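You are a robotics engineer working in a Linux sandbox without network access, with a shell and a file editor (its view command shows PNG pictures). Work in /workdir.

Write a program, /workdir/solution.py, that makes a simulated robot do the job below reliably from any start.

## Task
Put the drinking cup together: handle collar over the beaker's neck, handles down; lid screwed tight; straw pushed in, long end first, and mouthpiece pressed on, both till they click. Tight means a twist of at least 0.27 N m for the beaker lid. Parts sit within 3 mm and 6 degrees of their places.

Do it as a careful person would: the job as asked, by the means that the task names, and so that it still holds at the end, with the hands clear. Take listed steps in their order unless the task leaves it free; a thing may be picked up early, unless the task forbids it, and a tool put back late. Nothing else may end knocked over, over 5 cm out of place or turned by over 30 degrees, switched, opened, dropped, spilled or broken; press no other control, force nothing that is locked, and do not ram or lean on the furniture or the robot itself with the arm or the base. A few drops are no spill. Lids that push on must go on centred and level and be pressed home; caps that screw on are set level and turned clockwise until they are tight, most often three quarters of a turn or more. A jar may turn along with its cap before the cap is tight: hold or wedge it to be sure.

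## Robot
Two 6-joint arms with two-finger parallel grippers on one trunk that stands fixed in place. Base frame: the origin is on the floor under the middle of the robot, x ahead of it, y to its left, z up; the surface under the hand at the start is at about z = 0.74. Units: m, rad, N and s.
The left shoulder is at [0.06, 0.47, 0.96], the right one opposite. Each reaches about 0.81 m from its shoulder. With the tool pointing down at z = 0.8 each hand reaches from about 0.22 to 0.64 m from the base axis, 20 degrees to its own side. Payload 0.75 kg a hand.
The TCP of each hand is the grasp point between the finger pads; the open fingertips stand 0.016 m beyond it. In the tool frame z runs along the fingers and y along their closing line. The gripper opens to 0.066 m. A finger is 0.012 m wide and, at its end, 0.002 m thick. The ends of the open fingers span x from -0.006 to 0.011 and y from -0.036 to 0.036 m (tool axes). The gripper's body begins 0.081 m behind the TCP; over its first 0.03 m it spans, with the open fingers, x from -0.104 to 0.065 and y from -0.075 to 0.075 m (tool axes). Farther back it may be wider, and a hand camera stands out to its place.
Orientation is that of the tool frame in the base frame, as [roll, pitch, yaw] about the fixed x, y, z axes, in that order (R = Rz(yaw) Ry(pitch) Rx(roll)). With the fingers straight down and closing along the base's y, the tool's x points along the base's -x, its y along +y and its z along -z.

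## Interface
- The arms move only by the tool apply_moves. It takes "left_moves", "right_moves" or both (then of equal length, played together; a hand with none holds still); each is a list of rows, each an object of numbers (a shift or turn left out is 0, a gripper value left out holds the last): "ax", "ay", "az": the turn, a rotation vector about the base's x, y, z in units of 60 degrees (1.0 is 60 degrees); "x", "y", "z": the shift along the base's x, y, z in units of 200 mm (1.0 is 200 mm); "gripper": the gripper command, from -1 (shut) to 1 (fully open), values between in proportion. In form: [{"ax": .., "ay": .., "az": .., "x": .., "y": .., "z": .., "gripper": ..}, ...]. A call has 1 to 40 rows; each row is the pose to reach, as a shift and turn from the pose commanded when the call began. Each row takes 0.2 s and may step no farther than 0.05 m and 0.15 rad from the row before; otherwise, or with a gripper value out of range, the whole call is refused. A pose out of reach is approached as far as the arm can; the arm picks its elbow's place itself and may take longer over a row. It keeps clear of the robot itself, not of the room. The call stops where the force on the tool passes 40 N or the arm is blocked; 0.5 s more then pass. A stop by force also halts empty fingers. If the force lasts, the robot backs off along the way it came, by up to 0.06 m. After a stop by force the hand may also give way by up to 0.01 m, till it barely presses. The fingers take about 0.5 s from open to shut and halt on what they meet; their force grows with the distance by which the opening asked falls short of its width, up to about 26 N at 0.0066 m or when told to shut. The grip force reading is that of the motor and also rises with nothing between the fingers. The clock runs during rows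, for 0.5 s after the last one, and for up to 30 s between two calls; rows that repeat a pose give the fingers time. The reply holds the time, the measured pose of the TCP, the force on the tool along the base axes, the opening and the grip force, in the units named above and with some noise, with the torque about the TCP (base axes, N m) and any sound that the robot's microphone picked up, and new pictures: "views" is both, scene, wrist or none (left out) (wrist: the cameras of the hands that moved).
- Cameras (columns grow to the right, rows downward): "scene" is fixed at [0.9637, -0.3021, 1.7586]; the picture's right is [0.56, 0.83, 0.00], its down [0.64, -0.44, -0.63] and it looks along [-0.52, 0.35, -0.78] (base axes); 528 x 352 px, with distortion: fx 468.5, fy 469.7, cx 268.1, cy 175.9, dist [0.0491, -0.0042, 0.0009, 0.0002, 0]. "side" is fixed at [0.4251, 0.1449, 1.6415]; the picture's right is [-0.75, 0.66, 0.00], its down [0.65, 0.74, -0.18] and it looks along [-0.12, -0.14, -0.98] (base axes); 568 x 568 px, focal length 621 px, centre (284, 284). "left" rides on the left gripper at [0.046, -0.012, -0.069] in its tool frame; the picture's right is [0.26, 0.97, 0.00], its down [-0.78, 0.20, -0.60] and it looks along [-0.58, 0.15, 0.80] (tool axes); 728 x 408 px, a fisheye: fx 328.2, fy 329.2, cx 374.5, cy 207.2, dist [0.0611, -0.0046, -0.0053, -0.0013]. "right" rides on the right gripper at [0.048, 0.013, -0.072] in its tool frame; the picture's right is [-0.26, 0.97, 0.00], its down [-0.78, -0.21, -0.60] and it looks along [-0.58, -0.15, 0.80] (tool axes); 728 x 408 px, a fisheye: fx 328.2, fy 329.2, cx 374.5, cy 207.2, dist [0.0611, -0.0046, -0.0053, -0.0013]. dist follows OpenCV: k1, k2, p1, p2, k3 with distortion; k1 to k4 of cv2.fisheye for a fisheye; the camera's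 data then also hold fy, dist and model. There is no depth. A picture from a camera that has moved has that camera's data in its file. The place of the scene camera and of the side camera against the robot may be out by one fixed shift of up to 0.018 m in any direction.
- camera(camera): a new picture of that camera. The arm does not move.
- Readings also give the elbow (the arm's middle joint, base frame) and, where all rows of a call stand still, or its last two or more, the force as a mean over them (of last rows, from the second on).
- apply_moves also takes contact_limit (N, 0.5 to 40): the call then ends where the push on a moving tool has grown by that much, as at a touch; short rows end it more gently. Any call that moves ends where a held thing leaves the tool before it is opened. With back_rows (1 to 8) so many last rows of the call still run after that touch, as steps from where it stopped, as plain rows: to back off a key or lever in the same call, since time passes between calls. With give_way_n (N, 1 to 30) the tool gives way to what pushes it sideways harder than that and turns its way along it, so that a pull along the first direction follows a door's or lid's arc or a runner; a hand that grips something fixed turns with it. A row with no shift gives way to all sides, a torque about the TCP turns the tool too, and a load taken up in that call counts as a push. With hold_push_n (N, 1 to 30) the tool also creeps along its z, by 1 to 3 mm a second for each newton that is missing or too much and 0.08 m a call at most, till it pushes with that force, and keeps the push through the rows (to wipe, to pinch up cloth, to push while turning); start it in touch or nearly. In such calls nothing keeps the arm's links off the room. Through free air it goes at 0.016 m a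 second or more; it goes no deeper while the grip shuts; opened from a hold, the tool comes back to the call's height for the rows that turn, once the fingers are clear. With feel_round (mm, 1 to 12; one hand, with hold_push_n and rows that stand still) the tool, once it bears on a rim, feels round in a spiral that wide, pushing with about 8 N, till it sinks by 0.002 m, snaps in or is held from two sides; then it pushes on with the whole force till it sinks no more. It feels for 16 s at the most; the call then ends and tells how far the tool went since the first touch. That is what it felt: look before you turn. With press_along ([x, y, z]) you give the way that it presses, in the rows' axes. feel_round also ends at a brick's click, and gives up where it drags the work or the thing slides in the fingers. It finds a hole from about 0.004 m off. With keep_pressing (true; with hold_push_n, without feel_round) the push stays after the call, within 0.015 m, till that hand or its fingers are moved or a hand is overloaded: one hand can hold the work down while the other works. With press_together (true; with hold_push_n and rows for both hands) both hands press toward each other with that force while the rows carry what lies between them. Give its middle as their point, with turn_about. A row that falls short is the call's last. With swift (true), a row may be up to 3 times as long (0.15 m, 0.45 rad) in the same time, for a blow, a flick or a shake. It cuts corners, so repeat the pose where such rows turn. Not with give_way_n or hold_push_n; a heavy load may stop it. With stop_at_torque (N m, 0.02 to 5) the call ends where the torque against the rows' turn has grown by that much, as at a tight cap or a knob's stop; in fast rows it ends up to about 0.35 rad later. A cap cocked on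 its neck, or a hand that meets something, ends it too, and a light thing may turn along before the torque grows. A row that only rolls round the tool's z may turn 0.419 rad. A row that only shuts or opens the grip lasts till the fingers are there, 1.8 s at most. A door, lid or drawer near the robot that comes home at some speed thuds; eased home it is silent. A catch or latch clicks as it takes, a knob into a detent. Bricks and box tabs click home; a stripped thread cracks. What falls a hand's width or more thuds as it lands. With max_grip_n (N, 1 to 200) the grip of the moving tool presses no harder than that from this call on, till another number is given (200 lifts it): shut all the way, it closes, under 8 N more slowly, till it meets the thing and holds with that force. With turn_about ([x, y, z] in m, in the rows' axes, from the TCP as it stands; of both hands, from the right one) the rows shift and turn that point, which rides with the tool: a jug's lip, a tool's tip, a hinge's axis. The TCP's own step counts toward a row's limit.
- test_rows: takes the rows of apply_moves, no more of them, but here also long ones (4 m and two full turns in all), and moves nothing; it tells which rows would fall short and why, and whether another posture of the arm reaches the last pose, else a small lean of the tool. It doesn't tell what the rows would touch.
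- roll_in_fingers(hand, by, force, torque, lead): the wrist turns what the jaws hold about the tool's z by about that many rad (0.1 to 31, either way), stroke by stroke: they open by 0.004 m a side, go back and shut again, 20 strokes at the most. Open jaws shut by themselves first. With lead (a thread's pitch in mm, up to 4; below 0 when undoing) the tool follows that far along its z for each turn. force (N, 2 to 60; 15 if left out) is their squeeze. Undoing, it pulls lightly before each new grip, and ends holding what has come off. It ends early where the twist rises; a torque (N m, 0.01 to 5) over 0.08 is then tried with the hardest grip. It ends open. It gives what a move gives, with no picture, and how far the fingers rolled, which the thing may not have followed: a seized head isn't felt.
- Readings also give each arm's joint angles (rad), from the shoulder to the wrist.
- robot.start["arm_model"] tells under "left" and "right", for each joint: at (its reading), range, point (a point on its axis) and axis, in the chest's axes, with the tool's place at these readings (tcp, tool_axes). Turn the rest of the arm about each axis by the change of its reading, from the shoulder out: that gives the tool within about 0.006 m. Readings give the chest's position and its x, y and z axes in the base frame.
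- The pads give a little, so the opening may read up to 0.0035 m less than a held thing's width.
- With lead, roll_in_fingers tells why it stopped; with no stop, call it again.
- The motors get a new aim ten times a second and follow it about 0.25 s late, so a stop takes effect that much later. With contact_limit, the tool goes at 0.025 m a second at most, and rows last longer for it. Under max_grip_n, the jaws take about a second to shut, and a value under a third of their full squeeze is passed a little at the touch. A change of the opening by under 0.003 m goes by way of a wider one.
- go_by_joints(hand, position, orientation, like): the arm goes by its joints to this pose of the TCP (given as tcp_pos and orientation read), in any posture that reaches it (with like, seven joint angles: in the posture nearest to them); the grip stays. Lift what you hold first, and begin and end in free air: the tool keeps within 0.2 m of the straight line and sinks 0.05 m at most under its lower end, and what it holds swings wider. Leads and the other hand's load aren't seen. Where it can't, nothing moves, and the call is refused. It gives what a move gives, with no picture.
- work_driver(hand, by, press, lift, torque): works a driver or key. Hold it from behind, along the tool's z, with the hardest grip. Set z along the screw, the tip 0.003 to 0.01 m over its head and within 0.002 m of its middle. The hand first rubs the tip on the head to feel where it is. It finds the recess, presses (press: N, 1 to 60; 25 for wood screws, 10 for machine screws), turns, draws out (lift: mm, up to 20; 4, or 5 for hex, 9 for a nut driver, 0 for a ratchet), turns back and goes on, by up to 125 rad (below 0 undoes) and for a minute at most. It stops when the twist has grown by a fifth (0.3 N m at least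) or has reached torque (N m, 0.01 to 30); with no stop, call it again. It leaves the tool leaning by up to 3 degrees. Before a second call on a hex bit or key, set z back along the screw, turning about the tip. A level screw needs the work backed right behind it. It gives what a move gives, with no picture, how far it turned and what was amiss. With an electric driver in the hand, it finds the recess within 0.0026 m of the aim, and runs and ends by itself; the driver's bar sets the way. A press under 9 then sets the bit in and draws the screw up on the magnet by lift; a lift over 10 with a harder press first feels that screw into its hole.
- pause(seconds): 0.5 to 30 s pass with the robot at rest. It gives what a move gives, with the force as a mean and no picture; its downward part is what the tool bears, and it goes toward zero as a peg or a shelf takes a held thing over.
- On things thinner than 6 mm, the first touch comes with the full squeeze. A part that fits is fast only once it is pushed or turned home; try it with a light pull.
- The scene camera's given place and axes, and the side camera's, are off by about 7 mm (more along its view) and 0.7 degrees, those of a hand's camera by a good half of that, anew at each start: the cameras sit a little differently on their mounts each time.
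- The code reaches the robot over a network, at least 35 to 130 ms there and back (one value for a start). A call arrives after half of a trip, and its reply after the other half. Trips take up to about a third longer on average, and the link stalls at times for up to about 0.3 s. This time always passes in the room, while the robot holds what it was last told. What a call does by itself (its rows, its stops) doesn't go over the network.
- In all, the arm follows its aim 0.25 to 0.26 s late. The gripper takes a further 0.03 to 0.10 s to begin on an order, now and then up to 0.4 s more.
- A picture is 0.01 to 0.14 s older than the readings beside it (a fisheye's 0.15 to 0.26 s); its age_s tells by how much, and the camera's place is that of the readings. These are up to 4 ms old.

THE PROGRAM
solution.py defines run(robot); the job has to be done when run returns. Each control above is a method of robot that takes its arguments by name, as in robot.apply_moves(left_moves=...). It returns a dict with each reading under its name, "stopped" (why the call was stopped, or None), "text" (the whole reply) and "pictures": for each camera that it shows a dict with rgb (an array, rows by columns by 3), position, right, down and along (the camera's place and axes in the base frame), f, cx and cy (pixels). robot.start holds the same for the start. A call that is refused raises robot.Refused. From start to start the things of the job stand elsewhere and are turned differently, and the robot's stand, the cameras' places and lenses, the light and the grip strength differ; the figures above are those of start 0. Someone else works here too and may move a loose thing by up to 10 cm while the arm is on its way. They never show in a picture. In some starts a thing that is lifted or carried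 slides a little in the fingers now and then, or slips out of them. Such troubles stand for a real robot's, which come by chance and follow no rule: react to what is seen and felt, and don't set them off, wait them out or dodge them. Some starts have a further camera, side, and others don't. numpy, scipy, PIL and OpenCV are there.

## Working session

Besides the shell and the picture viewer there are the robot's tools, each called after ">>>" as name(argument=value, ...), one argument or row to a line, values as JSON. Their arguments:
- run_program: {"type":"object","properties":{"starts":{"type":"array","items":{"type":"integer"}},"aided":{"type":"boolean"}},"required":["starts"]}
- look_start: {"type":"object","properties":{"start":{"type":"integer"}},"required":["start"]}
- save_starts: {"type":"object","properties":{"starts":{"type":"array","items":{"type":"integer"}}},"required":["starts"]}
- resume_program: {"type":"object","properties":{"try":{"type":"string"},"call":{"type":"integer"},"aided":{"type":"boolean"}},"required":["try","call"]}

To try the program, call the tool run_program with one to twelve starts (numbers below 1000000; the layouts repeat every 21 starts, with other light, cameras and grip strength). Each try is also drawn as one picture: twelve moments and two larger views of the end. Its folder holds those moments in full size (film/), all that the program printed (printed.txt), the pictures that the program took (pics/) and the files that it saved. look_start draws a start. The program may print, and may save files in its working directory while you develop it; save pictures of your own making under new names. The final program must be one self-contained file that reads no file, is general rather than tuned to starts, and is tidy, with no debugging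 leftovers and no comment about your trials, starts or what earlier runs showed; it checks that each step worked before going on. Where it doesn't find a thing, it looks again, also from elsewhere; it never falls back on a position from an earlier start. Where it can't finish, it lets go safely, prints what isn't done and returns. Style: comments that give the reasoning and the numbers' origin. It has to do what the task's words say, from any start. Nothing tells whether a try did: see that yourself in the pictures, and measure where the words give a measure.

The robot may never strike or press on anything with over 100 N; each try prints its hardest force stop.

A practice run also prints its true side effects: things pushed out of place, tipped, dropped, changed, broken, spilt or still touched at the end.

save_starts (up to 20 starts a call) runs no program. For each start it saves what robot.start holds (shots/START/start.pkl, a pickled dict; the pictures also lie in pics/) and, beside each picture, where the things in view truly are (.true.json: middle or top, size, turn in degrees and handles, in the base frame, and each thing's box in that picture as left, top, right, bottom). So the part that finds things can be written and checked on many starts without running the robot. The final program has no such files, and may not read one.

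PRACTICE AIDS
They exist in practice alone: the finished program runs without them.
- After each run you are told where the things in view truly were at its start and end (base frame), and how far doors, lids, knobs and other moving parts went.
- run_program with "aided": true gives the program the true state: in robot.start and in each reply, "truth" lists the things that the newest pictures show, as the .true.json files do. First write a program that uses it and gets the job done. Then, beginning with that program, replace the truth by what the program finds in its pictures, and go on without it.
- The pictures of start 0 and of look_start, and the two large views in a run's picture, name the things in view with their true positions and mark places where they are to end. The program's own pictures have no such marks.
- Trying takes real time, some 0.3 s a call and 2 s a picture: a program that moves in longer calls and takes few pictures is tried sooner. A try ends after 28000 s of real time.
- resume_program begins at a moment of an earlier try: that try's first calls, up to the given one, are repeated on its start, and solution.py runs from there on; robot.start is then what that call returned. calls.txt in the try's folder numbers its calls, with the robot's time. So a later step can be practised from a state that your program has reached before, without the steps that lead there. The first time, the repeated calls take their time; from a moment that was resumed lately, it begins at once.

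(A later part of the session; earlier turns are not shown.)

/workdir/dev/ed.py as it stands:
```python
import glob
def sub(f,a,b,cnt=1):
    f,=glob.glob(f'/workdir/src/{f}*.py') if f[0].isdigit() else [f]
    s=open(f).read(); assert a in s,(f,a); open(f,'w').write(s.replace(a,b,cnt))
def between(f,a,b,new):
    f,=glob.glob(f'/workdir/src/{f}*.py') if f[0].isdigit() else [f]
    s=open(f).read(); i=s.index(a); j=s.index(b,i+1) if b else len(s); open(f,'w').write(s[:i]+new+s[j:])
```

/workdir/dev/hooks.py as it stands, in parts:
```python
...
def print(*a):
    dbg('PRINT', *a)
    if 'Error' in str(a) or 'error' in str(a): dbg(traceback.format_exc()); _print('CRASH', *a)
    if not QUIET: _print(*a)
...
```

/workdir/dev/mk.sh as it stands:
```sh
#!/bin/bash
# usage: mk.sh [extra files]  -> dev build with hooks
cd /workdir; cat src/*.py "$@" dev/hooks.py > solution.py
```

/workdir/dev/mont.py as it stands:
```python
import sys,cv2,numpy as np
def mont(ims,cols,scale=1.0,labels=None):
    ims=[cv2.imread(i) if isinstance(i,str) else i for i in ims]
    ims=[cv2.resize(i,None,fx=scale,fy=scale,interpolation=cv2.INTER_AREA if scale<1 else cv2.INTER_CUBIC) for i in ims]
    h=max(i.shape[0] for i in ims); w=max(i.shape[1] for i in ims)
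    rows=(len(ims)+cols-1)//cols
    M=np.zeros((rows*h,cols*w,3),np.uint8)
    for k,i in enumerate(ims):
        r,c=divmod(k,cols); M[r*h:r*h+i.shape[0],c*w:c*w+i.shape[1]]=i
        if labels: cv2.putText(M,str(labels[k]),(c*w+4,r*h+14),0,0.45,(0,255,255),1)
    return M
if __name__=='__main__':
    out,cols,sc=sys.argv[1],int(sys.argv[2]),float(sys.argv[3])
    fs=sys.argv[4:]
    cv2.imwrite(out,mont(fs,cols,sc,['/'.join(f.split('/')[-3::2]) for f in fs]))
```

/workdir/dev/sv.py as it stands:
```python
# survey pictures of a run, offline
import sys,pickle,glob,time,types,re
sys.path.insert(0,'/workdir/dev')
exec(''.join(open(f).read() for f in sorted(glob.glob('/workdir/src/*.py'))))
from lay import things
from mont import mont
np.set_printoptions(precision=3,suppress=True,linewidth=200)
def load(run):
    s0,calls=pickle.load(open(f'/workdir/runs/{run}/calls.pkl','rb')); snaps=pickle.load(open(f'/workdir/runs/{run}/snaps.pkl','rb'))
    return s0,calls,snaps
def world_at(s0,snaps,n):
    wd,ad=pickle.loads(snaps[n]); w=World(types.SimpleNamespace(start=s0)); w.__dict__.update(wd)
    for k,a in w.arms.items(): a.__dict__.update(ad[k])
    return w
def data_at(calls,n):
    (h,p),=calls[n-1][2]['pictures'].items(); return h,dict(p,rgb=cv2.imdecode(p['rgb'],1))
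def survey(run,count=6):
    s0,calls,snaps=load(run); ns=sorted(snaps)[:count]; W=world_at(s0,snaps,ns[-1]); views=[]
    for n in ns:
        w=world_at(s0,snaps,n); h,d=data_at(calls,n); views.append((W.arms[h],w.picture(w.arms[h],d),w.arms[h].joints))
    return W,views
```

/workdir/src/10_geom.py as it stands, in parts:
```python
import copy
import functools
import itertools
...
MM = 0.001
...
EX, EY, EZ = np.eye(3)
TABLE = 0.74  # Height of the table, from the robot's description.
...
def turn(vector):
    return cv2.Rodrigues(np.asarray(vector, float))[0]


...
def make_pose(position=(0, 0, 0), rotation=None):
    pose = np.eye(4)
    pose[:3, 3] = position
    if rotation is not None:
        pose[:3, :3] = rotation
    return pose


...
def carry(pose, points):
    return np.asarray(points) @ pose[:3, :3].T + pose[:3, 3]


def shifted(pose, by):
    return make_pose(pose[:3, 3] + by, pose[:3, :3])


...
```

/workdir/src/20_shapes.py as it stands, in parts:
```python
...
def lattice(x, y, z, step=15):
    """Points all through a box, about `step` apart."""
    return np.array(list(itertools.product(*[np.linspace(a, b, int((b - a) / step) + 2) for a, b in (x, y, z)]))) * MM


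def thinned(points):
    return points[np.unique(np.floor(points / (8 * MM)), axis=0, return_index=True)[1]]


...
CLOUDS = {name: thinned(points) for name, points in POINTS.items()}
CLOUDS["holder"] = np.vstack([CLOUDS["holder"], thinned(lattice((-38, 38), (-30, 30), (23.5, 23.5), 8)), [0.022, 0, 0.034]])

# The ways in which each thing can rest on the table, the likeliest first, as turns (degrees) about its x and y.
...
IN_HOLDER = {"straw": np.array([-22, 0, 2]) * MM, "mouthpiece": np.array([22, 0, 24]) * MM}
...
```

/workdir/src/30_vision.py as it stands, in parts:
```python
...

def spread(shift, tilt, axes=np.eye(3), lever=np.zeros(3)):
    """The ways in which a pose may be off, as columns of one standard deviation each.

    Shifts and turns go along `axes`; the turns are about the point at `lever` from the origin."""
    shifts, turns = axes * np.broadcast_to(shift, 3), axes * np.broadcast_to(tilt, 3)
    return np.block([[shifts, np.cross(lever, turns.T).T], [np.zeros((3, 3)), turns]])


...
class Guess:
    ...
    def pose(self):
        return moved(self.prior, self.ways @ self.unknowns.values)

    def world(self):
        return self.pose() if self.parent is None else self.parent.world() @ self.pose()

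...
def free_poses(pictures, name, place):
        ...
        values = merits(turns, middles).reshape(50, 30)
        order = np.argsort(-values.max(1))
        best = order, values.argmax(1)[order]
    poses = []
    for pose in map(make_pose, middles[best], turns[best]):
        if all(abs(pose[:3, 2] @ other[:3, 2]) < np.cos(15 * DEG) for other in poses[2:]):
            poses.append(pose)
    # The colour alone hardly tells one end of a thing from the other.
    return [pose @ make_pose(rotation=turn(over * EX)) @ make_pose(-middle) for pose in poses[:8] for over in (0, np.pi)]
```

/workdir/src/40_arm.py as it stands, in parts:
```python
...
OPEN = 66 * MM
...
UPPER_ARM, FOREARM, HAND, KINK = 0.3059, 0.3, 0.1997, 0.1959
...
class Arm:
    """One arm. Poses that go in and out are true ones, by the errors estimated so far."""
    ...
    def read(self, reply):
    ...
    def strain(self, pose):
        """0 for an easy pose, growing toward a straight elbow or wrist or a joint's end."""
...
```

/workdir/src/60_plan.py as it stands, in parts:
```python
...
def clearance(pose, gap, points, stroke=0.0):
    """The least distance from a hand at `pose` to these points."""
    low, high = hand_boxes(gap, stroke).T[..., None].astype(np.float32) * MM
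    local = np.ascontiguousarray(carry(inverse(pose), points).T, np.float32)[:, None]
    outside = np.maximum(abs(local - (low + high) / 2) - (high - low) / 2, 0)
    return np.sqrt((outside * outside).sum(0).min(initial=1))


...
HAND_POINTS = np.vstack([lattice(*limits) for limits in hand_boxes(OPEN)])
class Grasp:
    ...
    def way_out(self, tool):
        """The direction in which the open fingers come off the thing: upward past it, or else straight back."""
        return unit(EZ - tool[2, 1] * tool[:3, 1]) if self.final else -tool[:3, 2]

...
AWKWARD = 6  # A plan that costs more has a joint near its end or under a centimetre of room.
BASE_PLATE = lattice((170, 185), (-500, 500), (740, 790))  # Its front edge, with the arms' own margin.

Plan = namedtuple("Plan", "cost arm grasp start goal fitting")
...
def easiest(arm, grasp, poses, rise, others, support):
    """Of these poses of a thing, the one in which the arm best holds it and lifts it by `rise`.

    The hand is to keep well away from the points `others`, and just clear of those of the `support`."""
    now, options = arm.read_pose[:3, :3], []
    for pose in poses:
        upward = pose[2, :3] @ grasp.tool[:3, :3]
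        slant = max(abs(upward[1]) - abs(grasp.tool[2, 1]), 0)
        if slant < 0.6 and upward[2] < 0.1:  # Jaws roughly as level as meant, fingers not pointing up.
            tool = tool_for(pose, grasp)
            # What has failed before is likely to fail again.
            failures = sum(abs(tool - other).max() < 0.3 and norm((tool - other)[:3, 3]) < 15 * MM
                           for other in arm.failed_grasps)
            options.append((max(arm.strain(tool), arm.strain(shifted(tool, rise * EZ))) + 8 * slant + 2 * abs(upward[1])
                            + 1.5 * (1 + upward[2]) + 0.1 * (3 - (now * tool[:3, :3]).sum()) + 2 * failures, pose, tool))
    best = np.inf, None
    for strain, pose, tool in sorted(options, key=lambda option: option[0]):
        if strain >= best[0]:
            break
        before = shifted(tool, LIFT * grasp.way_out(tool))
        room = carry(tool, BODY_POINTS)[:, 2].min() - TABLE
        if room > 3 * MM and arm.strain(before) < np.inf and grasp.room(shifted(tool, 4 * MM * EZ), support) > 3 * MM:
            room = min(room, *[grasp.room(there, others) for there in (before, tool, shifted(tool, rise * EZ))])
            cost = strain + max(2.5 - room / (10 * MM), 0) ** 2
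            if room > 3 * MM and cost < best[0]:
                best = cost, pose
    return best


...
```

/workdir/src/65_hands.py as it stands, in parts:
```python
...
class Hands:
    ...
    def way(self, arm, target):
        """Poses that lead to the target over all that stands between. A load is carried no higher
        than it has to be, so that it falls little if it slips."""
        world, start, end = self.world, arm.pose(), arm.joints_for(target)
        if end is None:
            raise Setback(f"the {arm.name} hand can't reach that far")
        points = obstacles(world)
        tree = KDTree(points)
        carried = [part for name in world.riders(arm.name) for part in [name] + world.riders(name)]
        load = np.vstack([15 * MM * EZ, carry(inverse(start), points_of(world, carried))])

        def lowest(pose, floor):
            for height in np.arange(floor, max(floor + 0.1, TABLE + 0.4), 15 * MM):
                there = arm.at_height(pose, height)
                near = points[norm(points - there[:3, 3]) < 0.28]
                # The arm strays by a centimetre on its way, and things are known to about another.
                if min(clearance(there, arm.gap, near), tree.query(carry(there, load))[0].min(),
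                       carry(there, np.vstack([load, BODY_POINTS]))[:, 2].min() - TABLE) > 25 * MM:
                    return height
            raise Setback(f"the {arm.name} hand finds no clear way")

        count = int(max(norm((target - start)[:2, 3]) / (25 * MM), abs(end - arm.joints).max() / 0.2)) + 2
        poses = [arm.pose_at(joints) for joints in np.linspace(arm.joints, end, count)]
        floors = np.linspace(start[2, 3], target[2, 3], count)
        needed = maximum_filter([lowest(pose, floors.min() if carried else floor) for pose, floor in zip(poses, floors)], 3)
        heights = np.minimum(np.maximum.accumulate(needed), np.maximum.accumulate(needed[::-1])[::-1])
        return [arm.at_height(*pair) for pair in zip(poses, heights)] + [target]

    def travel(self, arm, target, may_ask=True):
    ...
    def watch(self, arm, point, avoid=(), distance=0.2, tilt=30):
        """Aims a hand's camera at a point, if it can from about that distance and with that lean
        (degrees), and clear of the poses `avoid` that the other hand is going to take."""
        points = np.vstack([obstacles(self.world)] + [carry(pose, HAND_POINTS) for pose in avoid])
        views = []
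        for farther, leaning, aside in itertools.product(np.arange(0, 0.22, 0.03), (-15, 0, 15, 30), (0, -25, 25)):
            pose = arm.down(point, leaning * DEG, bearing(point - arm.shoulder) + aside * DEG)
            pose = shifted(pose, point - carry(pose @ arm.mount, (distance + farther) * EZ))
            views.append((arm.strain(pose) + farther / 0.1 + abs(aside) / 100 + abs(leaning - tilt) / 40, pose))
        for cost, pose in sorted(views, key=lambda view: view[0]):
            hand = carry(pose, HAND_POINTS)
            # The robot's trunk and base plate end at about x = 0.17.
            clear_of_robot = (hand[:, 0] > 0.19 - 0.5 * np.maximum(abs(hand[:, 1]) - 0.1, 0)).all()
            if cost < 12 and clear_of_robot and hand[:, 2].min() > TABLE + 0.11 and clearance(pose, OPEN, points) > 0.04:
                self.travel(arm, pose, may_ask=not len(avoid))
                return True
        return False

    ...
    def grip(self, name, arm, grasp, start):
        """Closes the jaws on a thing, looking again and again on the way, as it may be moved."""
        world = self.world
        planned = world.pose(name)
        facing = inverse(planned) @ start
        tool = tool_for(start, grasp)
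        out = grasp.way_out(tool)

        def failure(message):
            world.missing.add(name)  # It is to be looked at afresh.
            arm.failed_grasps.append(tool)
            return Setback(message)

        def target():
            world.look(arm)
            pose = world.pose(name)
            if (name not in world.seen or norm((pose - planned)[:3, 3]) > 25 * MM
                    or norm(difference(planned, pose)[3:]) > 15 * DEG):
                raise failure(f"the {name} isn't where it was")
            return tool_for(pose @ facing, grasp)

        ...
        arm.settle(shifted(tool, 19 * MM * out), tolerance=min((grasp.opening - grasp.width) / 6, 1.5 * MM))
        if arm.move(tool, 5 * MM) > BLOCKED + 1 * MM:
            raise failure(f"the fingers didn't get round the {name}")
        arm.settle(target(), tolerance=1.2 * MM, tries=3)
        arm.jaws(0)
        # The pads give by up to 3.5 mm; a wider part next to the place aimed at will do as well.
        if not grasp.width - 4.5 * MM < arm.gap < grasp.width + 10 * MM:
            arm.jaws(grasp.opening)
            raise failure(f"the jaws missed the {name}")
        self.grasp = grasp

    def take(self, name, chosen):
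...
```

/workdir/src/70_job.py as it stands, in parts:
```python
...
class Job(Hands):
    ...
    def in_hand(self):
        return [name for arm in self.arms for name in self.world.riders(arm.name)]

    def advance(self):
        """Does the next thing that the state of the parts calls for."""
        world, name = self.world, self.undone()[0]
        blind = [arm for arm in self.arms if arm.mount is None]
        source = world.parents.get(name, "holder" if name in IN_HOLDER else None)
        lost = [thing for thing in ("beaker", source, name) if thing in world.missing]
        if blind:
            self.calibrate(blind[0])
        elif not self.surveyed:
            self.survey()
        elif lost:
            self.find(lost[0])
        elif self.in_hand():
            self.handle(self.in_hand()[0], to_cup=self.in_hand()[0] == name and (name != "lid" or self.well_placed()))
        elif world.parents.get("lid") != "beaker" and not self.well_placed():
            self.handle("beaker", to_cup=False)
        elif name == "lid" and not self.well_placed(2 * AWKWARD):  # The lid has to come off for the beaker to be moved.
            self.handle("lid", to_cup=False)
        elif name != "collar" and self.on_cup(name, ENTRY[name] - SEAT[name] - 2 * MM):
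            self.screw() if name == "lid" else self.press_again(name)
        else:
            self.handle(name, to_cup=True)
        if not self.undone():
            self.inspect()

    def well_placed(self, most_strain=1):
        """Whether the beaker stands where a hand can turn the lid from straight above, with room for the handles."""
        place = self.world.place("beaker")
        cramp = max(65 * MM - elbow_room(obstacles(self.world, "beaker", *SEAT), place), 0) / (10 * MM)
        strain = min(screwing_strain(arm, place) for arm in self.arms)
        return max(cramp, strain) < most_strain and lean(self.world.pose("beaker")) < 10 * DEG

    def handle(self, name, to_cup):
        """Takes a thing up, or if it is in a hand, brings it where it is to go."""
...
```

View /tmp/b.png

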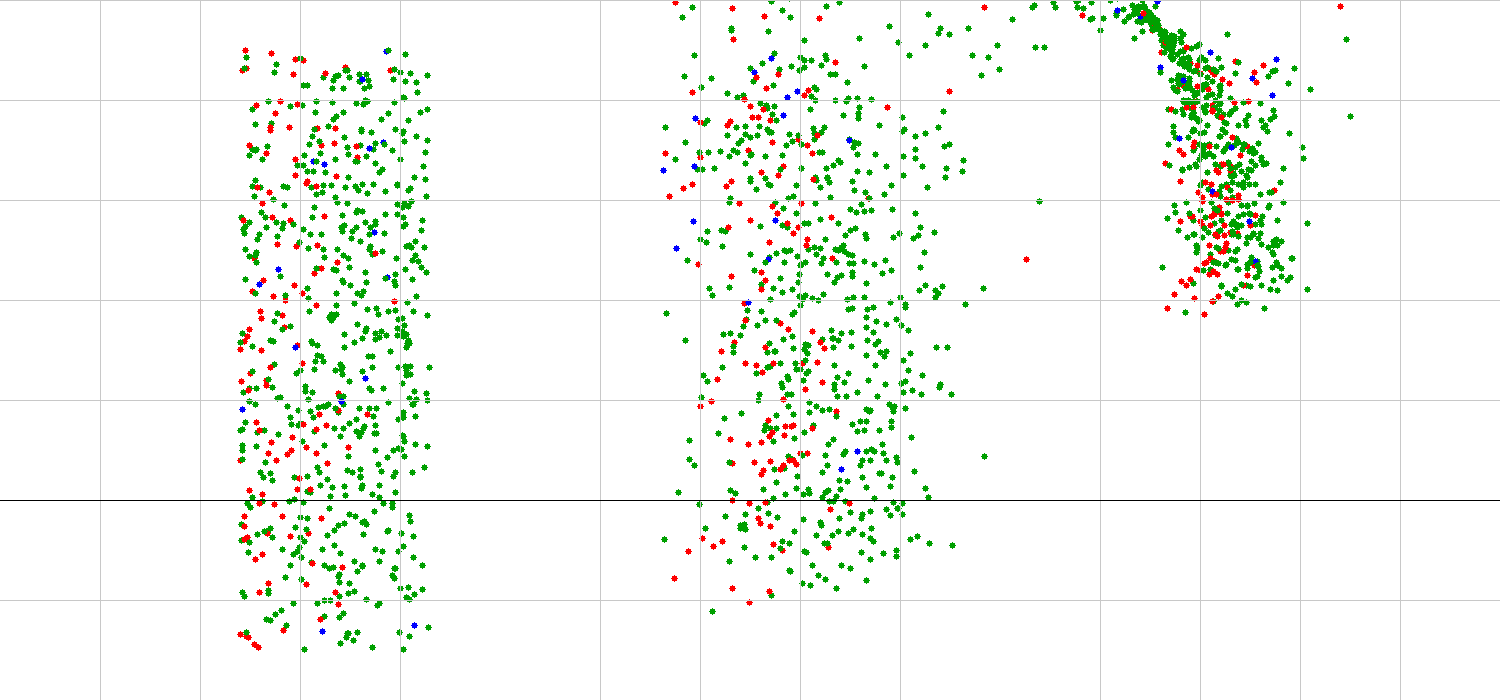

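```bash
cd /workdir && cat > /tmp/b.py <<'E'
exec(open('/workdir/dev/sv.py').read())
s0,out=pickle.load(open('/workdir/runs/020_start0/probe.pkl','rb'))
a=Arm(types.SimpleNamespace(start=s0),'left')
im=np.full((600,1500,3),255,np.uint8)
for q,P,t in out:
    w=P[:3,3]-HAND*P[:3,2]
    up=turn(a.side*q[0]*EZ)@turn((q[1]+KINK-np.pi/2)*EY); e=a.shoulder+UPPER_ARM*up[:,0]
    c=(0,0,255) if 'body' in t else (255,0,0) if 'short' in t else (0,160,0)
    for k,p in enumerate((P[:3,3],P[:3,3]-.1*P[:3,2],w)):
        cv2.circle(im,(int(p[0]*1000+100+500*k),int(1300-p[2]*1000)),3,c,-1 if P[1,3]<.3 else 1)
for k in range(3):
    for x in (0,.1,.2,.3): cv2.line(im,(int(x*1000+100+500*k),0),(int(x*1000+100+500*k),700),(200,200,200))
for y in range(0,700,100): cv2.line(im,(0,y),(1500,y),(200,200,200) if y!=500 else (0,0,0))
cv2.imwrite('/tmp/b.png',im)
E
OMP_NUM_THREADS=1 python3 /tmp/b.py
```

```text
(no output)
```

View /tmp/b.png

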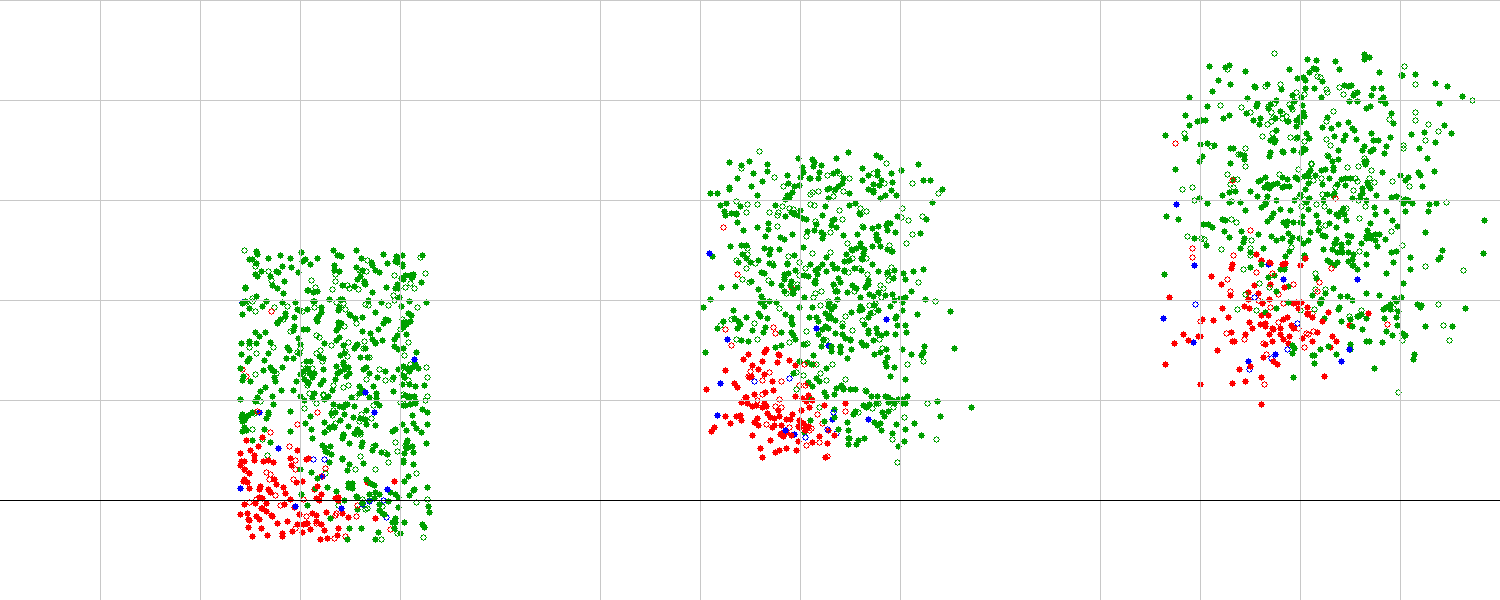

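```bash
cd /workdir && cat > /tmp/b.py <<'E'
exec(open('/workdir/dev/sv.py').read())
s0,out=pickle.load(open('/workdir/runs/020_start0/probe.pkl','rb'))
D=[(P,'body' in t) for q,P,t in out if ('body' in t or 'short' not in t) and P[1,3]<.3]
y=np.array([d[1] for d in D]); print(len(y),y.sum())
def best(d):
    o=np.argsort(d); miss=y.sum()-np.cumsum(y[o]); fa=np.cumsum(~y[o]); i=(miss+fa).argmin(); j=np.flatnonzero(miss==0)[0]
    return int((miss+fa)[i]),round(d[o][i],3),int(fa[j]),round(d[o][j],3)
for nm,pts in (('hand',HAND_POINTS),('axis',np.linspace(0,-.2,21)[:,None]*EZ),('axis5',np.linspace(-.05,-.2,16)[:,None]*EZ),('axis7',np.linspace(-.07,-.2,14)[:,None]*EZ),('axis10',np.linspace(-.1,-.2,11)[:,None]*EZ)):
    W=np.array([carry(P,pts) for P,_ in D]); R=[]
    for x0 in np.arange(.08,.22,.01):
        for z0 in np.arange(.74,.9,.01):
            d=np.hypot(np.maximum(W[...,0]-x0,0),np.maximum(W[...,2]-z0,0)).min(1)
            R.append((*best(d),round(x0,2),round(z0,2)))
    print(nm,sorted(R)[:4])
d=np.array([clearance(P,OPEN,BASE_PLATE) for P,_ in D]); print(best(d))
E
OMP_NUM_THREADS=1 python3 /tmp/b.py | sed 's/np.float64//g'
```

```text
518 91
hand [(3, (0.007), 11, (0.012), (0.16), (0.83)), (5, (0.001), 5, (0.002), (0.17), (0.83)), (5, (0.01), 5, (0.015), (0.16), (0.82)), (5, (0.017), 12, (0.024), (0.15), (0.82))]
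axis [(12, (0.056), 57, (0.08), (0.18), (0.81)), (13, (0.016), 42, (0.039), (0.21), (0.84)), (13, (0.028), 47, (0.053), (0.2), (0.83)), (13, (0.034), 43, (0.058), (0.2), (0.82))]
axis5 [(8, (0.088), 27, (0.101), (0.15), (0.82)), (9, (0.076), 24, (0.088), (0.16), (0.83)), (10, (0.046), 23, (0.065), (0.17), (0.86)), (10, (0.055), 26, (0.078), (0.16), (0.85))]
axis7 [(9, (0.076), 22, (0.09), (0.15), (0.85)), (9, (0.089), 21, (0.102), (0.14), (0.84)), (10, (0.044), 36, (0.068), (0.17), (0.88)), (10, (0.054), 33, (0.078), (0.16), (0.87))]
axis10 [(10, (0.088), 42, (0.109), (0.14), (0.87)), (10, (0.095), 33, (0.111), (0.14), (0.86)), (10, (0.1), 43, (0.121), (0.13), (0.86)), (10, (0.108), 34, (0.124), (0.13), (0.85))]
(29, np.float32(0.028), 51, np.float32(0.051))
```

```bash
cd /workdir && cp -r src dev/src_019 && cat > /tmp/e.py <<'E'
exec(open('/workdir/dev/ed.py').read())
sub('60','''BASE_PLATE = lattice((170, 185), (-500, 500), (740, 790))  # Its front edge, with the arms' own margin.
''','''# The front and top of the robot's base plate, with the margin at which test_rows refuses a pose.
BASE_PLATE = thinned(np.vstack([lattice((170, 170), (-500, 500), (740, 840)),
                                lattice((100, 170), (-500, 500), (840, 840))]))
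''')
sub('65','''        out = grasp.way_out(tool)

        def failure(message):
            world.missing.add(name)  # It is to be looked at afresh.
            arm.failed_grasps.append(tool)
''','''        out = grasp.way_out(tool)
        arm.failed_grasps.append(tool)  # It counts as such until it has worked.

        def failure(message):
            world.missing.add(name)  # It is to be looked at afresh.
''')
sub('65','''            raise failure(f"the jaws missed the {name}")
''','''            raise failure(f"the jaws missed the {name}")
        arm.failed_grasps.pop()
''')
sub('70','''        source = world.parents.get(name, "holder" if name in IN_HOLDER else None)
        lost = [thing for thing in ("beaker", source, name) if thing in world.missing]
''','''        source = world.parents.get(name, "holder" if name in IN_HOLDER else None)
        held = self.in_hand()
        lost = [thing for thing in ["beaker"] + (held or [source, name]) if thing in world.missing]
''')
sub('70','''        elif self.in_hand():
            self.handle(self.in_hand()[0], to_cup=self.in_hand()[0] == name and (name != "lid" or self.well_placed()))
''','''        elif held:
            self.handle(held[0], to_cup=held[0] == name and (name != "lid" or self.well_placed()))
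''')
sub('30','''def spread(shift, tilt, axes=np.eye(3), lever=np.zeros(3)):
    """The ways in which a pose may be off, as columns of one standard deviation each.

    Shifts and turns go along `axes`; the turns are about the point at `lever` from the origin."""
    shifts, turns = axes * np.broadcast_to(shift, 3), axes * np.broadcast_to(tilt, 3)
''','''def spread(shift, tilt, lever=np.zeros(3)):
    """The ways in which a pose may be off, as columns of one standard deviation each.

    The turns are about the point at `lever` from the origin."""
    shifts, turns = np.eye(3) * shift, np.eye(3) * tilt
''')
sub('10','''import copy
import functools''','''"""Puts a child's drinking cup together: collar, lid, straw and mouthpiece, in that order.

The arms are soft and their readings are off by more than the parts' clearances, so everything is
steered by the hands' cameras. Outlines of the known shapes are fitted to the pictures, and one
filter keeps track of the things and of the arms' errors together. One hand fits a part while the
other watches from the side. The lid is turned till the wrist reads the twist asked for, and the
straw and the mouthpiece are pressed till they are heard to click.

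Each step is chosen from the state that was last seen, so a part that is moved, slides in the
fingers or falls is looked for, taken up as it lies and fitted again.
"""

import copy
import functools''')
E
python3 /tmp/e.py && cat src/*.py > /tmp/final.py && (python3 -m pyflakes /tmp/final.py; python3 -m pycodestyle --max-line-length=120 /tmp/final.py; python3 -m vulture /tmp/final.py) 2>&1 | head; awk 'length>120{print FILENAME":"FNR": "length}' src/*.py; OMP_NUM_THREADS=1 python3 dev/pl.py | cut -c1-200
```

```text
python3.13: No module named pyflakes
python3.13: No module named pycodestyle
python3.13: No module named vulture
src/20_shapes.py:68: 124
src/30_vision.py:434: 121
src/60_plan.py:120: 121
src/65_hands.py:46: 124
src/65_hands.py:76: 121
 0 st0.0 room137 | col 0.0 l p0 w22 | lid 0.2 l p0 w62 | str 0.8 r p30 w8 | mou 1.0 r p20 w15 2.1s
 1 st0.1 room87 | col 0.5 l p15 w22 | lid 0.4 l p15 w62 | str 0.3 r p10 w8 | mou 0.2 r p10 w15 2.5s
 2 st0.0 room91 | col 0.9 l p30 w22 | lid 0.6 l p15 w62 | str 0.2 l p10 w8 | mou 0.4 l p20 w15 2.2s
 3 st0.0 room90 | col 0.6 l p15 w22 | lid 0.3 l p15 w62 | str 0.0 l p0 w8 | mou 0.2 l p10 w15 2.6s
 4 st0.0 room136 | col 1.3 l p30 w22 | lid 0.3 l p15 w62 | str 1.3 r p40 w8 | mou 1.2 r p30 w15 2.0s
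 5 st0.0 room108 | col 1.8 r p30 w22 | lid 1.0 l p15 w62 | str 0.0 r p0 w8 | mou 0.0 r p0 w15 2.1s
 6 st0.0 room80 | col 1.9 l p30 w22 | lid 0.0 l p0 w62 | str 0.2 l p10 w8 | mou 0.4 l p20 w15 2.3s
 7 st0.0 room96 | col 3.6 l p15 w22 | lid 0.4 l p15 w62 | str 0.3 l p10 w8 | mou 0.2 l p10 w15 2.1s
 8 st3.5 room93 | col 0.4 l p15 w22 | lid 0.4 l p15 w62 | str 0.8 l p30 w8 | mou 0.9 r p30 w15 2.0s
 9 st0.0 room93 | col 1.2 l p30 w22 | lid 0.0 l p0 w62 | str 0.3 l p10 w8 | mou 0.2 l p10 w15 2.5s
10 st0.0 room91 | col 0.0 l p0 w22 | lid 0.1 l p0 w62 | str 0.4 r p20 w8 | mou 0.2 r p10 w15 2.6s
11 st2.5 room166 | col 1.0 l p30 w22 | lid 0.3 l p15 w62 | str 0.5 l p20 w8 | mou 0.5 l p20 w15 2.2s
12 st0.1 room107 | col 0.9 l p30 w41 STOP0 | lid 0.4 l p0 w62 | str 0.7 r p20 w8 | mou 0.8 r p20 w15 4.4s
13 st0.0 room95 | col 0.3 l p15 w22 | lid 1.0 l p30 w62 | str 0.9 l p30 w8 | mou 0.8 l p30 w15 2.4s
14 st0.3 room123 | col 0.5 l p15 w22 | lid 0.3 l p15 w62 | str 0.8 l p30 w8 | mou 0.8 r p20 w15 2.1s
15 st0.0 room111 | col 2.4 l p45 w22 | lid 0.0 l p0 w62 | str 0.4 r p20 w8 | mou 0.3 r p10 w15 2.2s
16 st0.0 room88 | col 0.4 l p15 w22 | lid 0.3 l p15 w62 | str 0.4 r p20 w8 | mou 0.3 r p10 w15 2.3s
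17 st0.0 room108 | col 0.4 l p15 w22 | lid 0.0 l p0 w62 | str 0.0 l p0 w8 | mou 0.0 l p0 w15 2.2s
18 st2.2 room71 | col 3.8 l p15 w22 | lid 0.9 l p30 w62 | str 0.5 r p20 w8 | mou 0.6 r p10 w15 1.8s
19 st0.0 room63 | col 1.2 l p0 w22 | lid 0.5 l p15 w62 | str 0.3 r p10 w8 | mou 0.2 r p10 w15 2.3s
20 stinf room111 | col 2.1 l p45 w22 | lid 0.5 l p15 w62 | str 0.6 l p20 w8 | mou 0.5 l p20 w15 2.5s
```

```bash
cd /workdir && cat > /tmp/e.py <<'E'
exec(open('/workdir/dev/ed.py').read())
sub('20','''CLOUDS["holder"] = np.vstack([CLOUDS["holder"], thinned(lattice((-38, 38), (-30, 30), (23.5, 23.5), 8)), [0.022, 0, 0.034]])''',
'''CLOUDS["holder"] = np.vstack([CLOUDS["holder"], thinned(lattice((-38, 38), (-30, 30), (23.5, 23.5), 8)),
                              [22 * MM, 0, 34 * MM]])''')
sub('30','''    return [pose @ make_pose(rotation=turn(over * EX)) @ make_pose(-middle) for pose in poses[:8] for over in (0, np.pi)]''',
'''    return [pose @ make_pose(rotation=turn(over * EX)) @ make_pose(-middle)
            for pose in poses[:8] for over in (0, np.pi)]''')
sub('60','''            options.append((max(arm.strain(tool), arm.strain(shifted(tool, rise * EZ))) + 8 * slant + 2 * abs(upward[1])
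                            + 1.5 * (1 + upward[2]) + 0.1 * (3 - (now * tool[:3, :3]).sum()) + 2 * failures, pose, tool))
''','''            strain = max(arm.strain(tool), arm.strain(shifted(tool, rise * EZ)))
            askew = 8 * slant + 2 * abs(upward[1]) + 1.5 * (1 + upward[2])
            turning = 0.1 * (3 - (now * tool[:3, :3]).sum())
            options.append((strain + askew + turning + 2 * failures, pose, tool))
''')
sub('65','''        floors = np.linspace(start[2, 3], target[2, 3], count)
        needed = maximum_filter([lowest(pose, floors.min() if carried else floor) for pose, floor in zip(poses, floors)], 3)
''','''        floors = np.linspace(start[2, 3], target[2, 3], count)
        if carried:
            floors[:] = floors.min()
        needed = maximum_filter(list(map(lowest, poses, floors)), 3)
''')
sub('65','''            if cost < 12 and clear_of_robot and hand[:, 2].min() > TABLE + 0.11 and clearance(pose, OPEN, points) > 0.04:
''','''            if (cost < 12 and clear_of_robot and hand[:, 2].min() > TABLE + 0.11
                    and clearance(pose, OPEN, points) > 40 * MM):
''')
E
python3 /tmp/e.py && cat > dev/lint.py <<'E'
import ast,glob,collections,re
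src=''.join(open(f).read() for f in sorted(glob.glob('/workdir/src/*.py'))); t=ast.parse(src)
use=collections.Counter([n.id for n in ast.walk(t) if isinstance(n,ast.Name) and isinstance(n.ctx,ast.Load)]+[n.attr for n in ast.walk(t) if isinstance(n,ast.Attribute) and isinstance(n.ctx,ast.Load)])
for n in ast.walk(t):
    if isinstance(n,(ast.FunctionDef,ast.ClassDef)) and not use[n.name] and n.name not in('run','__init__'): print('unused def',n.name)
    if isinstance(n,ast.alias) and not use[n.asname or n.name]: print('unused import',n.name)
    if isinstance(n,ast.Attribute) and isinstance(n.ctx,ast.Store) and not use[n.attr]: print('unused attr',n.attr)
    if isinstance(n,ast.Name) and isinstance(n.ctx,ast.Store) and not use[n.id] and n.id!='_': print('unused name',n.id)
    if isinstance(n,ast.FunctionDef):
        l={m.id for m in ast.walk(n) if isinstance(m,ast.Name) and isinstance(m.ctx,ast.Load)}
        for a in [a.arg for a in n.args.args]+[m.id for m in ast.walk(n) if isinstance(m,ast.Name) and isinstance(m.ctx,ast.Store)]:
            if a not in l and a not in('_','self'): print('unused local',n.name,a)
for i,l in enumerate(src.splitlines(),1):
    if len(l)>120 or l!=l.rstrip(): print('line',i,len(l))
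print('blank runs',len(re.findall(r'\n\n\n\n',src)),'lines',src.count('\n'))
E
python3 dev/lint.py; sed -i '/^MOST_STEPS, MOST_SETBACKS = 30, 7/d' dev/hooks.py; dev/mk.sh
```

```text
unused def wrap
blank runs 0 lines 2044
```

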